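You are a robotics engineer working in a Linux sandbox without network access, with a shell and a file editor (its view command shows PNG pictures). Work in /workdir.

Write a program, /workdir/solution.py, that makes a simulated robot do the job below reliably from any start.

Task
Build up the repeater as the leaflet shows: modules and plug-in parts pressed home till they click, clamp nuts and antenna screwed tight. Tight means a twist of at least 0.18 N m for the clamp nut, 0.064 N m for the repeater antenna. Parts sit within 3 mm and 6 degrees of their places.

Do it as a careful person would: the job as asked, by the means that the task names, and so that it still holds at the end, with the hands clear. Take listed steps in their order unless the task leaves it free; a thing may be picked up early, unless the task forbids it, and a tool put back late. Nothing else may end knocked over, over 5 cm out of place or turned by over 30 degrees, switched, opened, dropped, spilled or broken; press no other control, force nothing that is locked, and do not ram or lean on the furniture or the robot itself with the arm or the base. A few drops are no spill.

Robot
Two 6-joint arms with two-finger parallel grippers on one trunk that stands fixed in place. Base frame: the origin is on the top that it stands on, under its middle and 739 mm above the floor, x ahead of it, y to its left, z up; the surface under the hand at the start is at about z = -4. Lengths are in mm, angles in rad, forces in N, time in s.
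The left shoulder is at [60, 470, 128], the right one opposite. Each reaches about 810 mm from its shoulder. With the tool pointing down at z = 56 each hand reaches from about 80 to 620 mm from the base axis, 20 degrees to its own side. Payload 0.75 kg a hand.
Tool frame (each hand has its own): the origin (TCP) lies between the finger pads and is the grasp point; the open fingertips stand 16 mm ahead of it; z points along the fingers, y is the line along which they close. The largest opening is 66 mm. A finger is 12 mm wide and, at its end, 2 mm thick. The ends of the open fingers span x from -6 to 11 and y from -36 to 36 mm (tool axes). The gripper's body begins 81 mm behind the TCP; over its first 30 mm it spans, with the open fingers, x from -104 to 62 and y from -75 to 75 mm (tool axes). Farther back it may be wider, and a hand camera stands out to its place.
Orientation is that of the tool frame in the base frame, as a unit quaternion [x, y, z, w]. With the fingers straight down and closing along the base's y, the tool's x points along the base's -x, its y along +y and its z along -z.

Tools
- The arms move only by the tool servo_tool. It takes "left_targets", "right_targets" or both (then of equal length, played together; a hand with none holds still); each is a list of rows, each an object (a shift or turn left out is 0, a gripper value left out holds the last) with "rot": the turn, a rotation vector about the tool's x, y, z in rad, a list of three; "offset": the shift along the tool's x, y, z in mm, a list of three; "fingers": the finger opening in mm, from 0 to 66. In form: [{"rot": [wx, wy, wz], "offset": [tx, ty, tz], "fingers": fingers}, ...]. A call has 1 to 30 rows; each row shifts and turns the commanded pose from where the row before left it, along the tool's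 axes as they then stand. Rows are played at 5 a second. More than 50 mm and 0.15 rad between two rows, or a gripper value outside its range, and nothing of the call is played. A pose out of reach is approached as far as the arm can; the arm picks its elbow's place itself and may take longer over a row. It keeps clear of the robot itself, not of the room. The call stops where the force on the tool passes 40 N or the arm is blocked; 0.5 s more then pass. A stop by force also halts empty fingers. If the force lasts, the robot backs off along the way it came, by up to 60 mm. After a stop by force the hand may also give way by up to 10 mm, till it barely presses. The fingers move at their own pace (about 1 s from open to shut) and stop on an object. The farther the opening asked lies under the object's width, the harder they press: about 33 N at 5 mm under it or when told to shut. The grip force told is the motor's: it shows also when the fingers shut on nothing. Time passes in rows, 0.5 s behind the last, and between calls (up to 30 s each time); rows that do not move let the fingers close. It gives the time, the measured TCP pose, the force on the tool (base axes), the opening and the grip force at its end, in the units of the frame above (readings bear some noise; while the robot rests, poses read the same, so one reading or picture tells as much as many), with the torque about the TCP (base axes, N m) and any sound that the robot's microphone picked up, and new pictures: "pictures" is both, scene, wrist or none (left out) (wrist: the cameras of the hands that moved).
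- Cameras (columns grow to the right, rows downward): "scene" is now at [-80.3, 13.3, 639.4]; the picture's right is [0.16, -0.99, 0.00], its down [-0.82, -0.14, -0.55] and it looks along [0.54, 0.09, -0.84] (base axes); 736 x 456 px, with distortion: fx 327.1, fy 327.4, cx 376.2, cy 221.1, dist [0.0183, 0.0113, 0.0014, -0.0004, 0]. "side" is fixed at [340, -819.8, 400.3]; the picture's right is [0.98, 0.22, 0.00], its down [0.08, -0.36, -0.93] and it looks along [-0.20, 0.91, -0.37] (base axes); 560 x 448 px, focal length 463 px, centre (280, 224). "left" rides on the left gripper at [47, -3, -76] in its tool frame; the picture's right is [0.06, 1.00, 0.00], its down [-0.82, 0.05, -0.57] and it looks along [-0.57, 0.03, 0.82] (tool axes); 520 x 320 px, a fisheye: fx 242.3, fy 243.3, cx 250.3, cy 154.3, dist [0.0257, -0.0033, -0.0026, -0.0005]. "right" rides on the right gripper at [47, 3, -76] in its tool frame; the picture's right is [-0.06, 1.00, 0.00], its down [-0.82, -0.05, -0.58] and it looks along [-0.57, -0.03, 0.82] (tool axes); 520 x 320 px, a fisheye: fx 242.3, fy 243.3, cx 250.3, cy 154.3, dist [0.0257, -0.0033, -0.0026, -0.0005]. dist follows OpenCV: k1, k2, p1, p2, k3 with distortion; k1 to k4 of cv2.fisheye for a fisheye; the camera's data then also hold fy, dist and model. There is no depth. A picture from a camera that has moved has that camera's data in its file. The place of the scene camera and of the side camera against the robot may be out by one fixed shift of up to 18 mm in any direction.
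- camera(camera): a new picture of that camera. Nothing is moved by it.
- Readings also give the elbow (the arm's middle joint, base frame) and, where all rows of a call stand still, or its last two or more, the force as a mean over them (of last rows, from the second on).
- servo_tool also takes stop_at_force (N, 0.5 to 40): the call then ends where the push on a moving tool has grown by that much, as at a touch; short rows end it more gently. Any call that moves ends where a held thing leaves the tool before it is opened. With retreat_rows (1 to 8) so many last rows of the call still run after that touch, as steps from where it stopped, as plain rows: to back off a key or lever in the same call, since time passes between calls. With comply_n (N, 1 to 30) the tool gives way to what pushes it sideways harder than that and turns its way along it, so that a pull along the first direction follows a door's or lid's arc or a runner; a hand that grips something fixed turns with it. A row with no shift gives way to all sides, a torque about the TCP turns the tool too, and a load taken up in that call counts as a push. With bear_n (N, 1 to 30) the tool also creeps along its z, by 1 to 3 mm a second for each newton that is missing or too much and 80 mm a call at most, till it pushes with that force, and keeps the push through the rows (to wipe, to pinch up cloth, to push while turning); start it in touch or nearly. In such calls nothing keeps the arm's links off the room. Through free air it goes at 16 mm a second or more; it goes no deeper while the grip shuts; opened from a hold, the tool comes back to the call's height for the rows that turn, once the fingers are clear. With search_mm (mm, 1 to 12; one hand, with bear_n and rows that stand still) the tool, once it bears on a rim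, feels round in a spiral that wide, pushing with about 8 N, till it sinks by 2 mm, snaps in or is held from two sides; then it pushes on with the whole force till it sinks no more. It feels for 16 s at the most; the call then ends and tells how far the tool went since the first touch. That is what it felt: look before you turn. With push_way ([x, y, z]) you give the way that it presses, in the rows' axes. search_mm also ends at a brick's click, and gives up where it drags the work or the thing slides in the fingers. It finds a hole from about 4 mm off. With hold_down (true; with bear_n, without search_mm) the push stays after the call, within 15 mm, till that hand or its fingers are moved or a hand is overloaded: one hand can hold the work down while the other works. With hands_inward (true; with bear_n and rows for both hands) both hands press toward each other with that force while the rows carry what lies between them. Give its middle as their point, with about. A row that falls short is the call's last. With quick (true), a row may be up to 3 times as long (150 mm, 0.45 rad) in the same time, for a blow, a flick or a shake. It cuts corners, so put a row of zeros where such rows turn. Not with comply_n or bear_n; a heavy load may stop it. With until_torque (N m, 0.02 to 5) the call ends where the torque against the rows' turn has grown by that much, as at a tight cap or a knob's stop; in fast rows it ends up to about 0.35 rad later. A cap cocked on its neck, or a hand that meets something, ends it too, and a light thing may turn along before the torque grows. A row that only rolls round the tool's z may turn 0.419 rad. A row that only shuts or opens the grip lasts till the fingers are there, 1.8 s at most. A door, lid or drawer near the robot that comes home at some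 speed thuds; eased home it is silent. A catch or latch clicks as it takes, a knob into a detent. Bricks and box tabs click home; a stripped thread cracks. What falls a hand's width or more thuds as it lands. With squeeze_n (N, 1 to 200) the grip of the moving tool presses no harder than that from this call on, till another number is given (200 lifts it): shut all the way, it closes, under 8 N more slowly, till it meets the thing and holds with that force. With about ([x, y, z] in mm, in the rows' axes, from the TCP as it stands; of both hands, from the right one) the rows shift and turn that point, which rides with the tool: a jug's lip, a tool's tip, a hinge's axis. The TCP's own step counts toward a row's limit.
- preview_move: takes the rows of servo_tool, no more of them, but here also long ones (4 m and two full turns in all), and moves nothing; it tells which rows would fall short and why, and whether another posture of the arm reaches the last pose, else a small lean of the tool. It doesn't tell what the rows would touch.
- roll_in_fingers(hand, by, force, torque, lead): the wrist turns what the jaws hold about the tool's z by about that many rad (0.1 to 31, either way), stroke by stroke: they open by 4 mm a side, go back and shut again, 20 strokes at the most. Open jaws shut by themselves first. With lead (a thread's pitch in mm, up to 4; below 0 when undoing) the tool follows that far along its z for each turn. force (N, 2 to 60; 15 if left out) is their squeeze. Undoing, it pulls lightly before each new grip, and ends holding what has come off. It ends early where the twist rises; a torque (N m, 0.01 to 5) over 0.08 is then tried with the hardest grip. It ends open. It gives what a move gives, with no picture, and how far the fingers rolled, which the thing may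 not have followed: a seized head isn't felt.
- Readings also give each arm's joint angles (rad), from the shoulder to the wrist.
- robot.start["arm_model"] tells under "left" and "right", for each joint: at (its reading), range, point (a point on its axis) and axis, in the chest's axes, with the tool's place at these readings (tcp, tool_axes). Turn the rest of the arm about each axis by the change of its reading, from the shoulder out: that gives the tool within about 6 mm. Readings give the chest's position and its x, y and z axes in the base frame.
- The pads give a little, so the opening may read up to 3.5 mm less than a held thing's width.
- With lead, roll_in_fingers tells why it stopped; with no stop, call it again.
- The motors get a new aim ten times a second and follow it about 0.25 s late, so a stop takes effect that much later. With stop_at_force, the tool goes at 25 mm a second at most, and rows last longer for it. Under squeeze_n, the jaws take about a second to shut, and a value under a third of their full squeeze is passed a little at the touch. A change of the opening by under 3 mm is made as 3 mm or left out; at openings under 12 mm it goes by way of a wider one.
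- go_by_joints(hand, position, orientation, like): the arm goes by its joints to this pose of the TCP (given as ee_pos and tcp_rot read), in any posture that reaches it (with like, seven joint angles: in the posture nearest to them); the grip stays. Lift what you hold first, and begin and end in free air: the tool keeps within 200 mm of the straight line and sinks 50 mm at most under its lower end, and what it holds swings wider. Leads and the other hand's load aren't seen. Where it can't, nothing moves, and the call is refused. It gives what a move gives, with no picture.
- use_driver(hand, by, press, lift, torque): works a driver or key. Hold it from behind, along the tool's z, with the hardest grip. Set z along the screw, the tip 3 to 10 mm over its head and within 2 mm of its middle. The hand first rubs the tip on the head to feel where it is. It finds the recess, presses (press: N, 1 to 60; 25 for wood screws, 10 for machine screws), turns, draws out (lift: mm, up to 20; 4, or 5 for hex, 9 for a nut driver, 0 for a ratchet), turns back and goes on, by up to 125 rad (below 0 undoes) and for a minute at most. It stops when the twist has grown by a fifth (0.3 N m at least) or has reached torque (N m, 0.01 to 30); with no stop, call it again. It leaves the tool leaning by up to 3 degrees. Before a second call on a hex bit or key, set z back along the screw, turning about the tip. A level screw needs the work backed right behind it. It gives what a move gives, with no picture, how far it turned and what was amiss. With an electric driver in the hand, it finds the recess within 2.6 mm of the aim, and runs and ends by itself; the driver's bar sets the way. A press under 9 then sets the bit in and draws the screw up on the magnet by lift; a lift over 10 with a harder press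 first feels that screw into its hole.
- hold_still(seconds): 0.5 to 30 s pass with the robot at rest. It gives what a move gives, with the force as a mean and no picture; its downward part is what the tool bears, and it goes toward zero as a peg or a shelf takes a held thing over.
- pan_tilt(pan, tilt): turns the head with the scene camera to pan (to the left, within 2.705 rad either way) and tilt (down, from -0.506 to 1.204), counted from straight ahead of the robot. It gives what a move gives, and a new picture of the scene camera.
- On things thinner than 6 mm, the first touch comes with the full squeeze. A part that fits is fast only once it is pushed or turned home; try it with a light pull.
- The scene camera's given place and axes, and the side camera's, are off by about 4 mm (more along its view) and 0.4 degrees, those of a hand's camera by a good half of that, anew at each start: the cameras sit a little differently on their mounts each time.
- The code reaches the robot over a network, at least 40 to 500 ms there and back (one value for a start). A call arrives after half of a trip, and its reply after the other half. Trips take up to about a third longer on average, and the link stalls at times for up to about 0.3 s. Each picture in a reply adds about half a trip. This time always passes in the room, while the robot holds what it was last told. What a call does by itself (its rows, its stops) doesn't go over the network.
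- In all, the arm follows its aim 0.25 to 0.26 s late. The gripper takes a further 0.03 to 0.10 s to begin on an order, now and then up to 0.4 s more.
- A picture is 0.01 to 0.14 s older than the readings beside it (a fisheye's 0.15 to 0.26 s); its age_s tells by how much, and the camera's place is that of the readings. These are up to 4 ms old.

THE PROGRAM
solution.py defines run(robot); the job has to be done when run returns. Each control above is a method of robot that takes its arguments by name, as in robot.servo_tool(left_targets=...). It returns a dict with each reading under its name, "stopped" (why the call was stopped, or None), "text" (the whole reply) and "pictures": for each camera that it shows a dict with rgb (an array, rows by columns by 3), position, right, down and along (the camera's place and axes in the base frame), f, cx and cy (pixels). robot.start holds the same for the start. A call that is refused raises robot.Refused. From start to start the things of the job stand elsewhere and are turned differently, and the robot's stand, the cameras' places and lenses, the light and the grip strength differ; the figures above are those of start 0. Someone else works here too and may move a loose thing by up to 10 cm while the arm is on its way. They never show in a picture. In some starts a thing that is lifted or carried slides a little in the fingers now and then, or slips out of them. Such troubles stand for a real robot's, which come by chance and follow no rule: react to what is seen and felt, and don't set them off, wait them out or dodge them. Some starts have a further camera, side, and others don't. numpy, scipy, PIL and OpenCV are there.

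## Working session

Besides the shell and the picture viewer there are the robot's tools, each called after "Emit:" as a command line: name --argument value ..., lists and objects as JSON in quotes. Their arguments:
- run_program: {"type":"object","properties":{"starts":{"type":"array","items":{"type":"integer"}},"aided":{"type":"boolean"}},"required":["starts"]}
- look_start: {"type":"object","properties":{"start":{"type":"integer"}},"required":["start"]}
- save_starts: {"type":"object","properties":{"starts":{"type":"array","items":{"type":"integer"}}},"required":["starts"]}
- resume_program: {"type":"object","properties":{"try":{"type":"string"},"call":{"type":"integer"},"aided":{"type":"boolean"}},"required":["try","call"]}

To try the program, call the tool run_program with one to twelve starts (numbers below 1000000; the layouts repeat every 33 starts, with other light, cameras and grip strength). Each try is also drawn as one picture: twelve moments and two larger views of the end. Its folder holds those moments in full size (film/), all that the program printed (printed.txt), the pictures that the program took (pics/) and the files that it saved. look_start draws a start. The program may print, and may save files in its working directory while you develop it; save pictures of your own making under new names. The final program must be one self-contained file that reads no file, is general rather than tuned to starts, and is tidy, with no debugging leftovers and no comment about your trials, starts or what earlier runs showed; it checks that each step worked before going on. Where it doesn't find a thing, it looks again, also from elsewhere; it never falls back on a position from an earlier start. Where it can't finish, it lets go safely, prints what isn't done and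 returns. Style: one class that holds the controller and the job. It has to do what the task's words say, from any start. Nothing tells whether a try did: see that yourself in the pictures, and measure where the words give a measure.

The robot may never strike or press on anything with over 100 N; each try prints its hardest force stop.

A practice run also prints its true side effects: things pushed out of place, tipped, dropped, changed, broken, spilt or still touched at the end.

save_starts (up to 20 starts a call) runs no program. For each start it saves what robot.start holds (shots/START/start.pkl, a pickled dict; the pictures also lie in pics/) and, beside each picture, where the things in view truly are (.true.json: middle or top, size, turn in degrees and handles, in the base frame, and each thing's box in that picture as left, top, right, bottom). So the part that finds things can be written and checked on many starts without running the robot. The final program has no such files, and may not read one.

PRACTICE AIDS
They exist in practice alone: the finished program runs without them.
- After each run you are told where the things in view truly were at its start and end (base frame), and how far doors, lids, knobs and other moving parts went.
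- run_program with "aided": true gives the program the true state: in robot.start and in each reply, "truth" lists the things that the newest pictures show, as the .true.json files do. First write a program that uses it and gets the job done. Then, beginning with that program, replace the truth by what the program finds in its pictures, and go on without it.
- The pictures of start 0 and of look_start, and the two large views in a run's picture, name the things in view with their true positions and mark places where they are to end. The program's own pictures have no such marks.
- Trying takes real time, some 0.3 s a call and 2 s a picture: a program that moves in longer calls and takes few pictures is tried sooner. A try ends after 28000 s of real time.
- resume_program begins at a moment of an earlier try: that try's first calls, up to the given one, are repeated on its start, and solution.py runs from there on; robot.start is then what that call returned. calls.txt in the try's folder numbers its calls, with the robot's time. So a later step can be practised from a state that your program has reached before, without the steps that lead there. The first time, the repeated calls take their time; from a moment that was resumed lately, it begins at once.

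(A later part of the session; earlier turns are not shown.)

View /workdir/v/a.png

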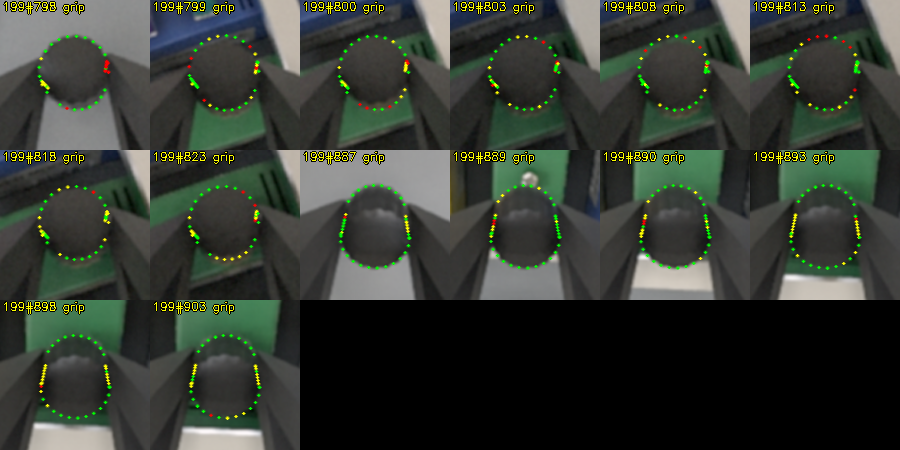

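```bash
cd /workdir && wc -l src/*
```

```text
    15 src/p0_head.py
    84 src/p1_geometry.py
   120 src/p2_arm.py
   365 src/p3_vision.py
    60 src/p4_things.py
   163 src/p5_kit.py
   225 src/p5b_find.py
   333 src/p6_class.py
   137 src/p6b_search.py
   119 src/p7_plan.py
   271 src/p8_handle.py
    97 src/p9_job.py
  1989 total
```

```bash
cd /workdir && cat src/p0_head* src/p1_geometry* src/p2_arm*
```

```text
"""Builds up the repeater as its leaflet shows.

Every thing is found by fitting the edges of a model of it to the pictures.
The same fits calibrate the arms and tell how a part sits in the fingers.
Lengths are in mm, angles in rad, forces in N; poses are 4 x 4 matrices.
"""
import itertools
from types import SimpleNamespace as Record

import cv2
import numpy as np
from scipy import ndimage
from scipy.sparse import csgraph
from scipy.spatial.transform import Rotation


# ---------------------------------------------------------------- geometry

DEG = np.pi / 180
EX, EY, EZ = np.eye(3)


def unit(v):
    return v / (np.linalg.norm(v, axis=-1, keepdims=True) + 1e-12)


def dot(a, b):
    return (a * b).sum(-1)


def norm(v):
    return np.linalg.norm(v, axis=-1)


def wrap(angle, period=2 * np.pi):
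    return (angle + period / 2) % period - period / 2


def shift(x=0.0, y=0.0, z=0.0):
    """A pose, or an array of them, that is shifted and not turned."""
    pose = np.zeros(np.broadcast(x, y, z).shape + (4, 4)) + np.eye(4)
    pose[..., 0, 3], pose[..., 1, 3], pose[..., 2, 3] = x, y, z
    return pose


def turn(axis, angle):
    """A pose, or an array of them, that is turned about the axis "x", "y" or "z"."""
    i, j = {"x": (1, 2), "y": (2, 0), "z": (0, 1)}[axis]
    pose = np.zeros(np.shape(angle) + (4, 4)) + np.eye(4)
    pose[..., i, i] = pose[..., j, j] = np.cos(angle)
    pose[..., j, i], pose[..., i, j] = np.sin(angle), -np.sin(angle)
    return pose


def pose_of(position, axes):
    pose = np.eye(4)
    pose[:3, :3], pose[:3, 3] = axes, position
    return pose


def inverse(pose):
    return np.linalg.inv(pose)


def motion(step):
    """The pose for a shift and a rotation vector, six numbers in all."""
    return pose_of(step[:3], cv2.Rodrigues(np.array(step[3:6], float))[0])


def step_of(pose):
    """The inverse of motion()."""
    return np.r_[pose[:3, 3], Rotation.from_matrix(pose[:3, :3]).as_rotvec()]


def nudged(pose, step):
    """The pose shifted and turned about its own origin, in the outer axes."""
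    return pose_of(pose[:3, 3] + step[:3], motion(step)[:3, :3] @ pose[:3, :3])


def difference(pose, origin):
    """The step for which nudged(origin, step) is the pose."""
    return step_of(pose_of(pose[:3, 3] - origin[:3, 3], pose[:3, :3] @ origin[:3, :3].T))


def between(start, end, stride, swing=0.1):
    """Poses on the straight way from one pose to another, without the first."""
    step = difference(end, start)
    count = int(max(norm(step[:3]) / stride, norm(step[3:]) / swing)) + 1
    return np.array([nudged(start, step * (k + 1) / count) for k in range(count)])


def place(pose, points):
    """Points of a frame, or of each of an array of frames, in the outer frame."""
    offset = pose[..., :3, 3] if np.ndim(points) == 1 else pose[..., None, :3, 3]
    return np.asarray(points) @ np.swapaxes(pose[..., :3, :3], -1, -2) + offset


def heading(vector):
    return np.arctan2(vector[..., 1], vector[..., 0])

# ---------------------------------------------------------------- the arms

SHOULDERS = {"left": np.array([60, 470, 128.0]), "right": np.array([60, -470, 128.0])}
HANDS = list(SHOULDERS)
ELBOW_OFFSET, UPPER_ARM, FOREARM, HAND_LENGTH = 59.55, 300.0, 300.0, 199.75
JOINTS_LOW = np.array([-2.2, -1.5, 0.42, -2.95, 0.3, -2.97])
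JOINTS_HIGH = np.array([2.2, 1.17, 2.85, 2.95, 2.15, 2.97])
PARKED = np.array([0, -0.85, 1.9, 0, 1.7, 0])
STIFFNESS = np.array([100, 245, 335, 91, 205, 20]) * 1e3
# A joint trails its aim by this much, and by a share of its sag.
FRICTION, FRICTION_SHARE = np.array([2.2, 3.3, 3.2, 1.5, 2.7, 2.5]) * 1e-3, 0.53


def arm_frames(hand, joints):
    """The poses of the upper arm, the forearm and the tool."""
    q = np.moveaxis(joints, -1, 0)
    upper = shift(*SHOULDERS[hand]) @ turn("z", q[0]) @ turn("y", q[1])
    fore = upper @ shift(ELBOW_OFFSET, 0, UPPER_ARM) @ turn("y", q[2] - np.pi / 2)
    wrist = fore @ shift(FOREARM) @ turn("x", q[3]) @ turn("y", q[4]) @ turn("x", q[5])
    return upper, fore, wrist @ shift(HAND_LENGTH) @ turn("y", np.pi / 2)


def tool_at(hand, joints):
    return arm_frames(hand, joints)[2]


def joints_for(hand, pose):
    """The joint angles for tool poses; the elbow is out of its range where they are too far."""
    axes = (pose @ turn("y", -np.pi / 2))[..., :3, :3]
    wrist = pose[..., :3, 3] - HAND_LENGTH * axes[..., 0] - SHOULDERS[hand]
    out, up, span, link = norm(wrist[..., :2]), wrist[..., 2], norm(wrist), np.hypot(ELBOW_OFFSET, UPPER_ARM)
    lean = np.arctan2(out, up) - np.arccos(np.clip((link ** 2 + span ** 2 - FOREARM ** 2) / (2 * link * span), -1, 1))
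    bend = np.arctan2(out - link * np.sin(lean), up - link * np.cos(lean)) % (2 * np.pi)
    shoulder = lean - np.arctan2(ELBOW_OFFSET, UPPER_ARM)
    m = (turn("y", np.pi / 2 - bend) @ turn("z", -heading(wrist)))[..., :3, :3] @ axes
    return np.stack([heading(wrist), shoulder, bend - shoulder, np.arctan2(m[..., 1, 0], -m[..., 2, 0]),
                     np.arccos(np.clip(m[..., 0, 0], -1, 1)), np.arctan2(m[..., 0, 1], m[..., 0, 2])], -1)


def leaned(hand, pose):
    """The tool pose, leaned about the fingertips as little as brings it well within reach."""
    pivot = shift(*place(pose, FINGER_TIP)) @ turn("z", heading(pose[:3, 3] - SHOULDERS[hand]))
    poses = pivot @ turn("y", -np.arange(0, 0.4, 0.004)) @ inverse(pivot) @ pose
    return poses[np.argmax(joints_for(hand, poses)[:, 2] > JOINTS_LOW[2] + 0.08)]


def sag_of(hand, joints, push):
    """How far the soft joints give under the arm's weight, while the fingertips push down with a force."""
    _, fore, tool = arm_frames(hand, joints + 1e-5 * np.eye(7, 6))
    energy = 12.2 * fore[:, 2, 3] + 2660 * fore[:, 2, 0] + 580 * tool[:, 2, 2] - push * place(tool, FINGER_TIP)[:, 2]
    return (energy[6] - energy[:6]) / 1e-5 / STIFFNESS


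def joint_room(joints):
    """How far the joint that is nearest to the end of its range is from it."""
    return np.minimum(joints - JOINTS_LOW, JOINTS_HIGH - joints).min(-1)


def rows_for(change):
    """How many rows a change of the joint angles takes."""
    change = abs(change)
    return np.maximum.reduce([change.sum(-1) / 0.19, change.max(-1) / 0.11, change[..., :3].sum(-1) / 0.09])


def joint_path(start, end):
    """Joint angles from start to end, without the first, in steps that make one row each."""
    return np.linspace(start, end, int(rows_for(end - start)) + 2)[1:]


# Cross-sections of a finger: z, least x, greatest x, and its inner and outer face beyond the opening.
FINGER = np.array([(-75, -25, 24, 7, 21), (-50, -25, 28, 6.5, 21), (-40, -21.5, 23, 5.5, 20),
                   (-14, -12, 16.5, 3, 13), (16.4, -1.1, 8.6, 0, 2.3)])
HAND_CAMERA = np.array([47, 0, -76])
FINGER_TIP, PAD = np.array([3.75, 0, 16.4]), np.array([3.5, 0, 11])
# Balls (x, y, z, radius) that hold the gripper's body, its cameras and the forearm, with room to spare.
HAND_BALLS = np.array([(x, y, -97, 24) for x in (-12, 12) for y in (-64, -32, 0, 32, 64)]
                      + [(50, 0, -89, 20), (-84, -10, -112, 34), (-84, 10, -112, 34), (-40, -22, -122, 30),
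                         (-40, 22, -122, 30), (0, 0, -135, 42), (0, 0, -168, 42), (0, 0, -200, 45)])
FOREARM_BALLS = np.array([(x, 0, 0, 48) for x in range(0, 280, 45)])


def finger_corners(width, levels):
    """The corners of both fingers' cross-sections, by finger, level and corner."""
    low, high, inner, outer = (np.interp(levels, FINGER[:, 0], FINGER[:, k]) for k in range(1, 5))
    return np.array([[np.c_[x, side * (width / 2 + y), levels] for x in (low, high) for y in (inner, outer)]
                     for side in (-1, 1)]).swapaxes(1, 2)


def finger_balls(width):
    corners = finger_corners(width, np.array([16.4, 12, 7, 1, -6, -14, -22, -31, -40, -50, -62, -75]))
    points = np.concatenate([corners, corners[:, :, 1::2].mean(2, keepdims=True)], 2).reshape(-1, 3)
    return np.c_[points, (16.4 - points[:, 2]) * 0.04]


def balls_at(pose, balls):
    centres = place(pose, balls[:, :3])
    return np.concatenate([centres, 0 * centres[..., :1] + balls[:, 3:]], -1)


def clearance(balls, bodies, cap=30.0):
    """For each set of balls its least distance, up to the cap, from the (model, pose) bodies."""
    flat = balls.reshape(-1, 4)
    gaps = np.full(len(flat), cap)
    if not len(flat):
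        return np.zeros(balls.shape[:-2])
    low, high = (flat[:, :3] - flat[:, 3:] - cap).T.copy(), (flat[:, :3] + flat[:, 3:] + cap).T.copy()
    least, most = low.min(1), high.max(1)
    for shape, pose in bodies:
        for box in shape.boxes:
            middle, half = place(pose, (box[0] + box[1]) / 2), (box[1] - box[0]) / 2
            reach = abs(pose[:3, :3]) @ half
            if (least > middle + reach).any() or (most < middle - reach).any():
                continue
            near = np.flatnonzero(low[2] < middle[2] + reach[2])
            for k in (0, 1):
                near = near[(low[k, near] < middle[k] + reach[k]) & (high[k, near] > middle[k] - reach[k])]
            out = abs((flat[near, :3] - middle) @ pose[:3, :3]) - half
            gaps[near] = np.minimum(gaps[near], norm(np.maximum(out, 0)) + np.minimum(out.max(1), 0) - flat[near, 3])
    return gaps.reshape(balls.shape[:-1]).min(-1)
```

```bash
cd /workdir && cat src/p3_vision* src/p4_things*
```

```text
# ---------------------------------------------------------------- pictures

PAINTS = {
    "red": (128, 42, 36), "blue": (45, 67, 124), "green": (42, 87, 47), "yellow": (176, 142, 33),
    "orange": (174, 80, 36), "purple": (79, 49, 112), "teal": (42, 113, 112), "pink": (185, 93, 120),
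    "brown": (76, 50, 37), "beige": (182, 164, 123), "gold": (176, 150, 102),
    "light": None, "dark": None, "any": None,
}
PAINT_NAMES = list(PAINTS)


def make_view(picture):
    """A picture with its lens and the camera's pose as the robot reads it."""
    left, _, right = np.linalg.svd(np.stack([picture[k] for k in ("right", "down", "along")], 1))
    rgb, fisheye = np.asarray(picture["rgb"], np.float32), picture.get("model") == "fisheye"
    v, u = np.indices(rgb.shape[:2])
    return balanced(Record(
        rgb=rgb, pose=pose_of(picture["position"], left @ right),
        focal=np.array([picture["f"], picture.get("fy", picture["f"])]), centre=np.array([picture["cx"], picture["cy"]]),
        dist=np.array(picture.get("dist", np.zeros(5)), float), fisheye=fisheye, slopes={}, leniency=0.3,
        clear=np.hypot(u - picture["cx"], v - picture["cy"]) * fisheye < 1.09 * picture["f"]))


def balanced(view):
    """Takes the colour cast out of a view, by the grey things on the bench."""
    pixels = np.argwhere(view.clear[::6, ::6])[:, ::-1] * 6
    colours = view.rgb[pixels[:, 1], pixels[:, 0]]
    colours = colours[(rays_of(view, pixels)[:, 2] < -0.5) & (abs(chroma(colours)) < 0.11)
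                      & (colours.min(1) > 65) & (colours.max(1) < 250)]
    cast = np.median(colours / colours.mean(1, keepdims=True), 0) if len(colours) > 40 else 1
    view.rgb = cv2.GaussianBlur(view.rgb / cast, (0, 0), 0.7)
    return view


def project(view, points):
    """Pixels of points that are given in the camera's frame."""
    x, y, z = np.moveaxis(points, -1, 0)
    k = view.dist
    if view.fisheye:
        r = np.hypot(x, y) + 1e-9
        angle = np.minimum(np.arctan2(r, z), 1.6)
        a2 = angle * angle
        gain = angle * (1 + a2 * (k[0] + a2 * (k[1] + a2 * (k[2] + a2 * k[3])))) / r
        u, v = x * gain, y * gain
    else:
        x, y = x / np.maximum(z, 1), y / np.maximum(z, 1)
        r2 = np.minimum(x * x + y * y, 3.5)
        gain = 1 + r2 * (k[0] + r2 * (k[1] + r2 * k[4]))
        u = x * gain + 2 * k[2] * x * y + k[3] * (r2 + 2 * x * x)
        v = y * gain + k[2] * (r2 + 2 * y * y) + 2 * k[3] * x * y
    return np.stack([u, v], -1) * view.focal + view.centre


def pixels_of(view, points):
    return project(view, place(inverse(view.pose), points))


def rays_of(view, pixels):
    """Directions in the base frame along which pixels look."""
    matrix = np.array([[view.focal[0], 0, view.centre[0]], [0, view.focal[1], view.centre[1]], [0, 0, 1]])
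    undistort = cv2.fisheye.undistortPoints if view.fisheye else cv2.undistortPoints
    flat = undistort(np.asarray(pixels, float).reshape(-1, 1, 2), matrix, view.dist).reshape(-1, 2)
    return unit(np.c_[flat, np.ones(len(flat))] @ view.pose[:3, :3].T)


def on_level(view, pixels, height):
    rays = rays_of(view, pixels)
    return view.pose[:3, 3] + rays * (height - view.pose[2, 3]) / np.minimum(rays[:, 2:], -1e-3)


def lookup(image, pixels):
    """Values of the nearest pixels; zero outside the image."""
    u, v = np.rint(pixels[..., 0]).astype(int), np.rint(pixels[..., 1]).astype(int)
    inside = (u >= 2) & (v >= 2) & (u < image.shape[1] - 2) & (v < image.shape[0] - 2)
    return image[v * inside, u * inside] * inside


def sample(image, pixels):
    return cv2.remap(image, pixels.astype(np.float32), None, cv2.INTER_LINEAR, borderMode=cv2.BORDER_REPLICATE)


def chroma(rgb):
    """Hue and saturation as a complex number that shading leaves alone."""
    r, g, b = np.moveaxis(np.asarray(rgb, np.float32), -1, 0)
    return (r - (g + b) / 2 + 0.866j * (g - b)) / (r + g + b + 25)


def likeness(rgb, paint):
    """Is about one higher on the paint than beside it."""
    if PAINTS[paint] is None:
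        return np.log(rgb.mean(-1) + 12) * (-3 if paint == "dark" else 3)
    ratio = chroma(rgb) / chroma(PAINTS[paint])
    return np.clip(1.3 * (ratio.real - 2 * np.maximum(abs(ratio.imag) - 0.1, 0)), 0, 1.2)


# ---------------------------------------------------------------- models

def strokes(start, end, front, back, paint, radius=0.0, spacing=2.5):
    """Samples of an edge that shows while its front face is seen and its back face is not."""
    start, end = np.array(start, float), np.array(end, float)
    length = np.linalg.norm(end - start)
    count = int(np.clip(round(length / spacing), 1, 16))
    points = start + np.outer((np.arange(count) + 0.8) / (count + 0.6), end - start)
    rest = np.r_[unit(end - start), front, back, radius, length / count, PAINT_NAMES.index(paint), 1]
    return np.c_[points, np.tile(rest, (count, 1))]


def model(*pieces):
    """Edges to fit and boxes that fill space, of several pieces together."""
    edges = []
    for piece in pieces:
        others = [box for other in pieces if other is not piece and piece.boxes for box in other.boxes]
        points, others = piece.edges[:, None, :3], np.reshape(others, (-1, 2, 3))
        edges.append(piece.edges[~((points > others[:, 0] - 0.2) & (points < others[:, 1] + 0.2)).all(2).any(1)])
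    boxes = [box for piece in pieces for box in piece.boxes]
    return Record(edges=np.vstack(edges), boxes=boxes, radius=norm(np.abs(boxes).max(1)).max() + 2)


def weighted(piece, weight):
    """The piece, with edges that count more or less than others."""
    piece.edges[:, 15] = weight
    return piece


def mark(corners, paint):
    """A flat patch; its corners run anticlockwise as it is seen."""
    corners = np.array(corners, float)
    normal = unit(np.cross(corners[1] - corners[0], corners[2] - corners[1]))
    return Record(boxes=[], edges=np.vstack(
        [strokes(a, b, normal, -normal, paint, spacing=2) for a, b in zip(corners, np.roll(corners, -1, 0))]))


def oblong(middle, width, height, paint, across=EX, up=EY):
    return mark([middle + i * width / 2 * across + j * height / 2 * up
                 for i, j in ((-1, -1), (1, -1), (1, 1), (-1, 1))], paint)


def disc(middle, diameter, paint, up=EY):
    count = int(np.clip(diameter * 1.5, 10, 24))
    angles = np.arange(count)[:, None] * 2 * np.pi / count
    return mark(middle + diameter / 2 / np.cos(np.pi / count) * (np.cos(angles) * EX + np.sin(angles) * up), paint)


def solid(low, high):
    return Record(edges=np.zeros((0, 16)), boxes=[np.array([low, high], float)])


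def block(width, depth, foot, top, paint, rounding=0.0, x=0.0, y=0.0):
    """A box with rounded edges."""
    middle, half = np.array([x, y, (foot + top) / 2]), np.array([width, depth, top - foot]) / 2
    edges = []
    for front, back in itertools.permutations([EX, EY, EZ, -EX, -EY, -EZ], 2):
        along = np.cross(front, back)
        if along.any():
            centre, reach = middle + (front + back) * (half - rounding), along * (half - rounding)
            edges.append(strokes(centre - reach, centre + reach, front, back, paint, rounding))
    return Record(edges=np.vstack(edges), boxes=[np.array([middle - half, middle + half])])


def rod(diameter, foot, top, paint, x=0.0, y=0.0):
    """An upright cylinder."""
    low, high, radius = np.array([x, y, foot]), np.array([x, y, top]), diameter / 2
    edges = [strokes(a, b, 0 * EX, 0 * EX, paint, radius, 2) for a, b in ((low, high), (high, low))]
    for end, facing in ((high, 1), (low, -1)):
        near = disc(end, diameter, paint, facing * EY).edges
        near[:, 9:12] = unit(near[:, :3] - end)
        far = np.c_[near[:, :3], -near[:, 3:6], near[:, 9:12], near[:, 6:9], near[:, 12:]]
        edges += [near, far]
    half = np.array([radius, radius, 0])
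    return Record(edges=np.vstack(edges), boxes=[np.array([low - half, high + half])])


def hidden(eye, points, boxes, margin, inside):
    """Which points have a box, grown by the margin, between them and the eye, or else lie inside one if that counts."""
    way = 1 / (eye - points + 1e-9).T
    result = np.zeros(len(points), bool)
    for low, high in boxes:
        near, far = (low - margin - points).T * way, (high + margin - points).T * way
        enter, leave = np.maximum.reduce(list(np.minimum(near, far))), np.minimum.reduce(list(np.maximum(near, far)))
        result |= (enter < leave) & ((leave if inside else enter) > 0) & (enter < 1)
    return result


def unhidden(eye, points, hiders):
    """Which points the eye sees past the (model, pose) hiders."""
    seen = np.ones(len(points), bool)
    if not len(points):
        return seen
    middle = points.mean(0)
    way, breadth = eye - middle, norm(points - middle).max()
    for shape, pose in hiders:
        offset = pose[:3, 3] - middle
        if norm(offset - way * np.clip(offset @ way / (way @ way), 0, 1)) < breadth + shape.radius:
            into = inverse(pose)
            seen &= ~hidden(place(into, eye), place(into, points), shape.boxes, 1.0, True)
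    return seen


def outline(sight):
    """The edge samples of a model that a view shows, and how they move with the model."""
    view, edges = sight.view, sight.model.edges
    pose = inverse(sight.camera) @ sight.pose
    eye = inverse(pose)[:3, 3]
    gaze = unit(edges[:, :3] - eye)
    front, back = dot(gaze, edges[:, 6:9]), dot(gaze, edges[:, 9:12])
    flat = dot(edges[:, 6:9], edges[:, 9:12]) < -0.9
    shown = (front <= np.where(flat, -0.2, 0)) & (back >= 0)
    edges, gaze = edges[shown], gaze[shown]
    outward = unit(np.cross(gaze, edges[:, 3:6]))
    own = edges[:, :3] + outward * edges[:, 12:13]
    points = place(pose, own)
    pixels = project(view, points)
    keep = lookup(view.clear, pixels) & ~hidden(eye, own, sight.model.boxes, 0.15, False)
    whole = edges[keep, 13].sum()
    keep[keep] = unhidden(sight.camera[:3, 3], place(sight.pose, own[keep]), sight.hiders)
    edges, points, pixels = edges[keep], points[keep], pixels[keep]
    flow = np.stack([project(view, points + 0.01 * axis) - pixels for axis in np.eye(3)], -1) / 0.01
    tangent = np.einsum("nij,nj->ni", flow, edges[:, 3:6] @ pose[:3, :3].T)
    flow = np.concatenate([flow, np.cross((points - pose[:3, 3])[:, None], flow)], -1)
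    return Record(pixels=pixels, normals=unit(np.c_[-tangent[:, 1], tangent[:, 0]]), flow=flow,
                  weights=np.minimum(norm(tangent) * edges[:, 13] / 4, 1) * edges[:, 15],
                  paints=edges[:, 14].astype(int), unhidden=edges[:, 13].sum() / (whole + 1e-9))


def find_edges(view, line, reach):
    """How far along its normal each sample's edge lies in the picture, and how clear it is."""
    span = int(np.ceil(reach.max())) + 4
    steps = np.arange(-span, span + 0.1, 0.5)
    colours = sample(view.rgb, line.pixels[:, None] + line.normals[:, None] * steps[:, None])
    fall = np.zeros(colours.shape[:2])
    for index in np.unique(line.paints):
        level = likeness(colours[line.paints == index], PAINT_NAMES[index])
        drop = level[:, :-6] - level[:, 6:]
        fall[line.paints == index, 3:-3] = abs(drop) if PAINT_NAMES[index] == "any" else drop
    change = norm(np.log((colours[:, :-6] + 12) / (colours[:, 6:] + 12)))
    fall[:, 3:-3] = np.maximum(fall[:, 3:-3], view.leniency * np.tanh(2.5 * change))
    peak = (fall >= np.roll(fall, 1, 1)) & (fall >= np.roll(fall, -1, 1)) & (abs(steps) <= reach[:, None])
    merit = np.where(peak, np.tanh(1.5 * fall) * np.exp(-0.7 * (steps / reach[:, None]) ** 2), 0)
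    rows = np.arange(len(merit))
    best = np.clip(merit.argmax(1), 6, len(steps) - 7)
    near = colours[rows[:, None], best[:, None] + np.arange(-6, 7)]
    level = dot(near, (near[:, 3] - near[:, 9])[:, None])
    slope = level[:, :-2] - level[:, 2:]
    top = slope[:, 2:-2].argmax(1) + 2
    before, at, after = (slope[rows, top + k] for k in (-1, 0, 1))
    fine = np.clip(0.5 * (before - after) / np.minimum(before - 2 * at + after, -1e-6), -1, 1)
    clarity = np.clip((fall[rows, best] - 0.12) / 0.35, 0, 1) * (merit[rows, best] > 0)
    return steps[best] + 0.5 * (top - 5 + fine), clarity


def edge_field(view, paint):
    """For each pixel the direction in which the paint ends nearby, as a complex number."""
    if paint not in view.slopes:
        level = cv2.GaussianBlur(likeness(view.rgb, paint).astype(np.float32), (0, 0), 1.3)
        slope = -(cv2.Sobel(level, -1, 1, 0) + 1j * cv2.Sobel(level, -1, 0, 1))
        view.slopes[paint] = (slope / np.hypot(abs(slope), 0.7) * view.clear).astype(np.complex64)
    return view.slopes[paint]


def agreement(view, line, shifts, skip):
    """How much of an outline lies on edges after each shift of its samples, of which some are skipped."""
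    pixels, normals, weights, paints = (a[::skip] for a in (line.pixels, line.normals, line.weights, line.paints))
    score, pixels = np.zeros(len(shifts)), pixels + shifts
    for index in np.unique(paints):
        some = paints == index
        slope = lookup(edge_field(view, PAINT_NAMES[index]), pixels[:, some]) * (normals[some] @ [1, -1j])
        along = abs(slope.real) if PAINT_NAMES[index] == "any" else slope.real
        score += np.maximum(along - abs(slope.imag), 0) @ weights[some] * skip
    return score


def rough_guesses(sights, lines, flows, count):
    """The likeliest parameters, from a grid along the directions that move the picture most."""
    flow = np.concatenate(flows)
    _, sizes, ways = np.linalg.svd(flow.reshape(-1, flow.shape[-1]) / np.sqrt(len(flow)), full_matrices=False)
    wide = min(int((sizes > 1.6).sum()), 4)
    if not wide:
        return [np.zeros(flow.shape[-1])]
    pitch = max(2.2, (np.prod(5 * sizes[:wide]) / 24000) ** (1 / wide))
    axes = [np.arange(-int(2.6 * size / pitch), int(2.6 * size / pitch) + 1) * pitch for size in sizes[:wide]]
    grid = np.stack(np.meshgrid(*axes), -1).reshape(-1, wide)
    grid = grid[np.linalg.norm(grid / sizes[:wide], axis=1) <= 2.9]
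    trials = (grid / sizes[:wide]) @ ways[:wide]
    score, skip = np.zeros(len(trials)), 1 + len(flow) // 170
    for sight, line, flow in zip(sights, lines, flows):
        score += agreement(sight.view, line, np.tensordot(trials, flow[::skip], (1, 2)), skip)
    score = score / (sum(line.weights.sum() for line in lines) + 1e-9) - 0.006 * dot(trials, trials)
    guesses, floor = [], 0.7 * score.max()
    while len(guesses) < count and (not guesses or score.max() > floor):
        best = score.argmax()
        guesses.append(trials[best])
        score[np.linalg.norm(grid - grid[best], axis=1) < 2.5 * pitch] = -np.inf
    return guesses


def sight_of(view, shape, pose, camera=None, hiders=()):
    """A model at a pose as a view should show it; hiders are (model, pose) pairs."""
    return Record(view=view, model=shape, pose=pose, camera=view.pose if camera is None else camera, hiders=hiders)


def fit(sights_at, spread, tries=3):
    """Finds the parameters for which the sights that sights_at() lists match their pictures.

    The spread tells how far the parameters may be from zero: one deviation for each, or a
    root of their covariance. The share in the result is the part of the edges that was found.
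    """
    root = np.diag(spread) if np.ndim(spread) == 1 else np.asarray(spread)
    size = root.shape[1]

    def relative(scaled):
        return [inverse(sight.camera) @ sight.pose for sight in sights_at(root @ scaled)]

    base = relative(np.zeros(size))
    moves = np.stack([[difference(a, b) * 1e3 for a, b in zip(relative(1e-3 * axis), base)]
                      for axis in np.eye(size)], -1)

    def settle(scaled):
        for reach in (6, 4, 3, 2.5, 2.5):
            tolerance = max(0.3 * reach, 0.8)
            stiffness, pull = np.zeros((size, size)), np.zeros(size)
            found, sought = [], []
            for sight, move in zip(sights_at(root @ scaled), moves):
                line = outline(sight)
                sought.append(line.weights.sum())
                if not len(line.pixels):
                    found.append(0.0)
                    continue
                gaps, clarity = find_edges(sight.view, line, np.full(len(line.pixels), reach))
                slopes = np.einsum("ni,nij->nj", line.normals, line.flow) @ move
                weights = line.weights * clarity / (1 + (gaps / tolerance) ** 2) ** (1 if reach > 3 else 2)
                weights = weights / (0.25 + 0.01 * weights.sum())
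                stiffness += slopes.T @ (slopes * weights[:, None])
                pull += slopes.T @ (gaps * weights)
                found.append((line.weights * clarity / (1 + (gaps / 1.2) ** 4)).sum())
            scaled = scaled + np.linalg.solve(stiffness + np.eye(size), pull - scaled)
        found, sought = np.array(found), np.array(sought)
        return Record(x=root @ scaled, cov=root @ np.linalg.inv(stiffness + np.eye(size)) @ root.T,
                      share=found.sum() / (sought.sum() + 1), shares=found / (sought + 1),
                      found=found, sought=sought, strain=np.linalg.norm(scaled))

    sights = sights_at(np.zeros(len(root)))
    lines = [outline(sight) for sight in sights]
    guesses = [np.zeros(size)]
    if tries and sum(len(line.pixels) for line in lines):
        guesses = rough_guesses(sights, lines, [line.flow @ move for line, move in zip(lines, moves)], tries)
    return max(map(settle, guesses), key=lambda result: result.share - 0.004 * result.strain ** 2)



def plan_of(view, frame, xs, ys):
    """The picture redrawn from above on the frame's xy plane, and where the view has that plane clear."""
    x, y = np.meshgrid(xs, ys)
    points = place(inverse(view.pose) @ frame, np.c_[x.ravel(), y.ravel(), 0 * x.ravel()]).reshape(*x.shape, 3)
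    pixels = project(view, points)
    return sample(view.rgb, pixels), lookup(view.clear, pixels) & (points[..., 2] > 0)


def cover(view, hulls, margin):
    """Marks the convex hulls of sets of points, in the camera's frame, as not clear."""
    covered = np.zeros(view.clear.shape, np.uint8)
    for points in hulls:
        cv2.fillConvexPoly(covered, cv2.convexHull(np.rint(project(view, points)).astype(np.int32)), 1)
    view.clear &= cv2.dilate(covered, cv2.getStructuringElement(cv2.MORPH_ELLIPSE, (2 * margin + 1,) * 2)) == 0
    view.slopes.clear()

# ---------------------------------------------------------------- the bench and the kit
# The bench's frame and the chassis's lie on the table under the chassis: x to the right, y to the rear.

def at(x, y, z):
    return np.array([x, y, z], float)


BAYS = {"red": -78, "blue": -26, "green": 26, "yellow": 78}
BAY_FLOOR, CHASSIS_TOP, MODULE_TOP, STUD_TOP = 12.0, 40.0, 72.0, 88.3
POST_X, POST_Y, BAR_REST = 116.0, 46.0, 12.0
SOCKET = at(117.8, -50.1, 50.5)
TRAY_AT = at(300, 10, 18)


def chassis_model():
    pieces = [solid((-136, y - 7, 0), (136, y + 7, CHASSIS_TOP - 0.6)) for y in (-68.5, 67.5)]
    ribs = np.r_[-136, np.add.outer(list(BAYS.values()), (-16.8, 16.8)).ravel(), 136]
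    pieces += [solid((a, -75, 0), (b, 75, CHASSIS_TOP - 0.6)) for a, b in ribs.reshape(-1, 2)]
    for paint, x in BAYS.items():
        pieces += [oblong(at(x, -0.9, CHASSIS_TOP - 0.5), 33.7, 122.1, "dark"), oblong(at(x, 0, 13), 8.5, 60.5, "light"),
                   oblong(at(x, -75.6, 32.5), 32.4, 9.1, paint, up=EZ)]
    for x in (-POST_X, POST_X):
        pieces += [disc(at(x, POST_Y, MODULE_TOP + 0.3), 14.1, "light"),
                   solid((x - 6, POST_Y - 6, 0), (x + 6, POST_Y + 6, MODULE_TOP)),
                   solid((x - 2.3, POST_Y - 2.3, 0), (x + 2.3, POST_Y + 2.3, STUD_TOP))]
    return model(*pieces, disc(SOCKET, 18.2, "light"), solid(SOCKET - (8, 8, 12), SOCKET + (8, 8, 0)),
                 solid(SOCKET - (2.5, 2.5, 0), SOCKET + (2.5, 2.5, 9)), solid((-136, -75, 0), (136, 75, BAY_FLOOR - 0.5)))


def tray_model():
    pieces = [oblong(TRAY_AT, 240, 209.8, "light"), solid(TRAY_AT - (120, 105, 18), TRAY_AT + (120, 105, 0))]
    pieces += [disc(TRAY_AT + (x + dx, -80.1, 0), 6.7, "dark") for x in (-90, -30, 30) for dx in (-17, 17)]
    pieces += [oblong(TRAY_AT + (x, -27, 0), 14.1, 7, "dark") for x in (-90, -30, 30, 90)]
    return model(*pieces, *(oblong(TRAY_AT + (x, 26, 0), 22.2, 5, "dark") for x in (-90, -30)))


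def fingers_model(width):
    """The edges of the fingers that their own camera sees against what lies behind."""
    edges = []
    for ends in ([(14.84, 15, -14), (8.58, 2.53, 16.37)], [(8.58, 0, 16.37), (-1.09, 0, 16.38)],
                 [(-1.09, 0, 16.38), (-17.57, 4.48, -30)]):
        ends = np.array(ends) + width / 2 * EY
        edges += [strokes(*pair, 0 * EX, 0 * EX, "dark", spacing=1.5) for pair in (ends, ends[::-1] * (1, -1, 1))]
    return Record(edges=np.vstack(edges), boxes=[])


CHASSIS, TRAY = chassis_model(), tray_model()
BAR_PAD = model(solid((-88, -16, -BAR_REST), (88, 16, -1)))
TABLE = model(solid((-1500, -1500, -100), (1500, 1500, 0)))
ROOM = model(solid((-800, -900, 0), (-600, 500, 900)), solid((-800, 362, 0), (1500, 600, 900)))
OTHER_KIT = model(solid((485, -48, 0), (730, 92, 22)), solid((485, -85, 15), (730, 115, 50)),
                  solid((640, -90, 0), (730, 110, 90)), solid((715, -150, 0), (1400, 400, 330)))
LEAFLET = model(solid((-215, 0, -120), (215, 300, 0)))
LEAFLET_AT = shift(0, 152, 0) @ turn("x", 56 * DEG)
STAND = model(solid((-50, -50, 0), (50, 50, 60)), solid((-25, -58, 0), (25, 58, 45)), solid((-58, -25, 0), (58, 25, 45)),
              solid((-200, -30, 0), (28, 30, 200)), solid((-250, -60, 200), (0, 60, 720)),
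              *(solid((-200, y - 104, 0), (60, y + 104, 80)) for y in (-470, 470)))
ARM_BASE = model(*(solid((-x, -y, -20), (x, y, z)) for x, y, z in ((104, 43, 80), (43, 104, 80), (58, 24, 200), (24, 58, 200))))
ARM_BASES = [(ARM_BASE, shift(*shoulder[:2]) @ turn("z", angle)) for shoulder in SHOULDERS.values() for angle in (0, np.pi / 4)]
```

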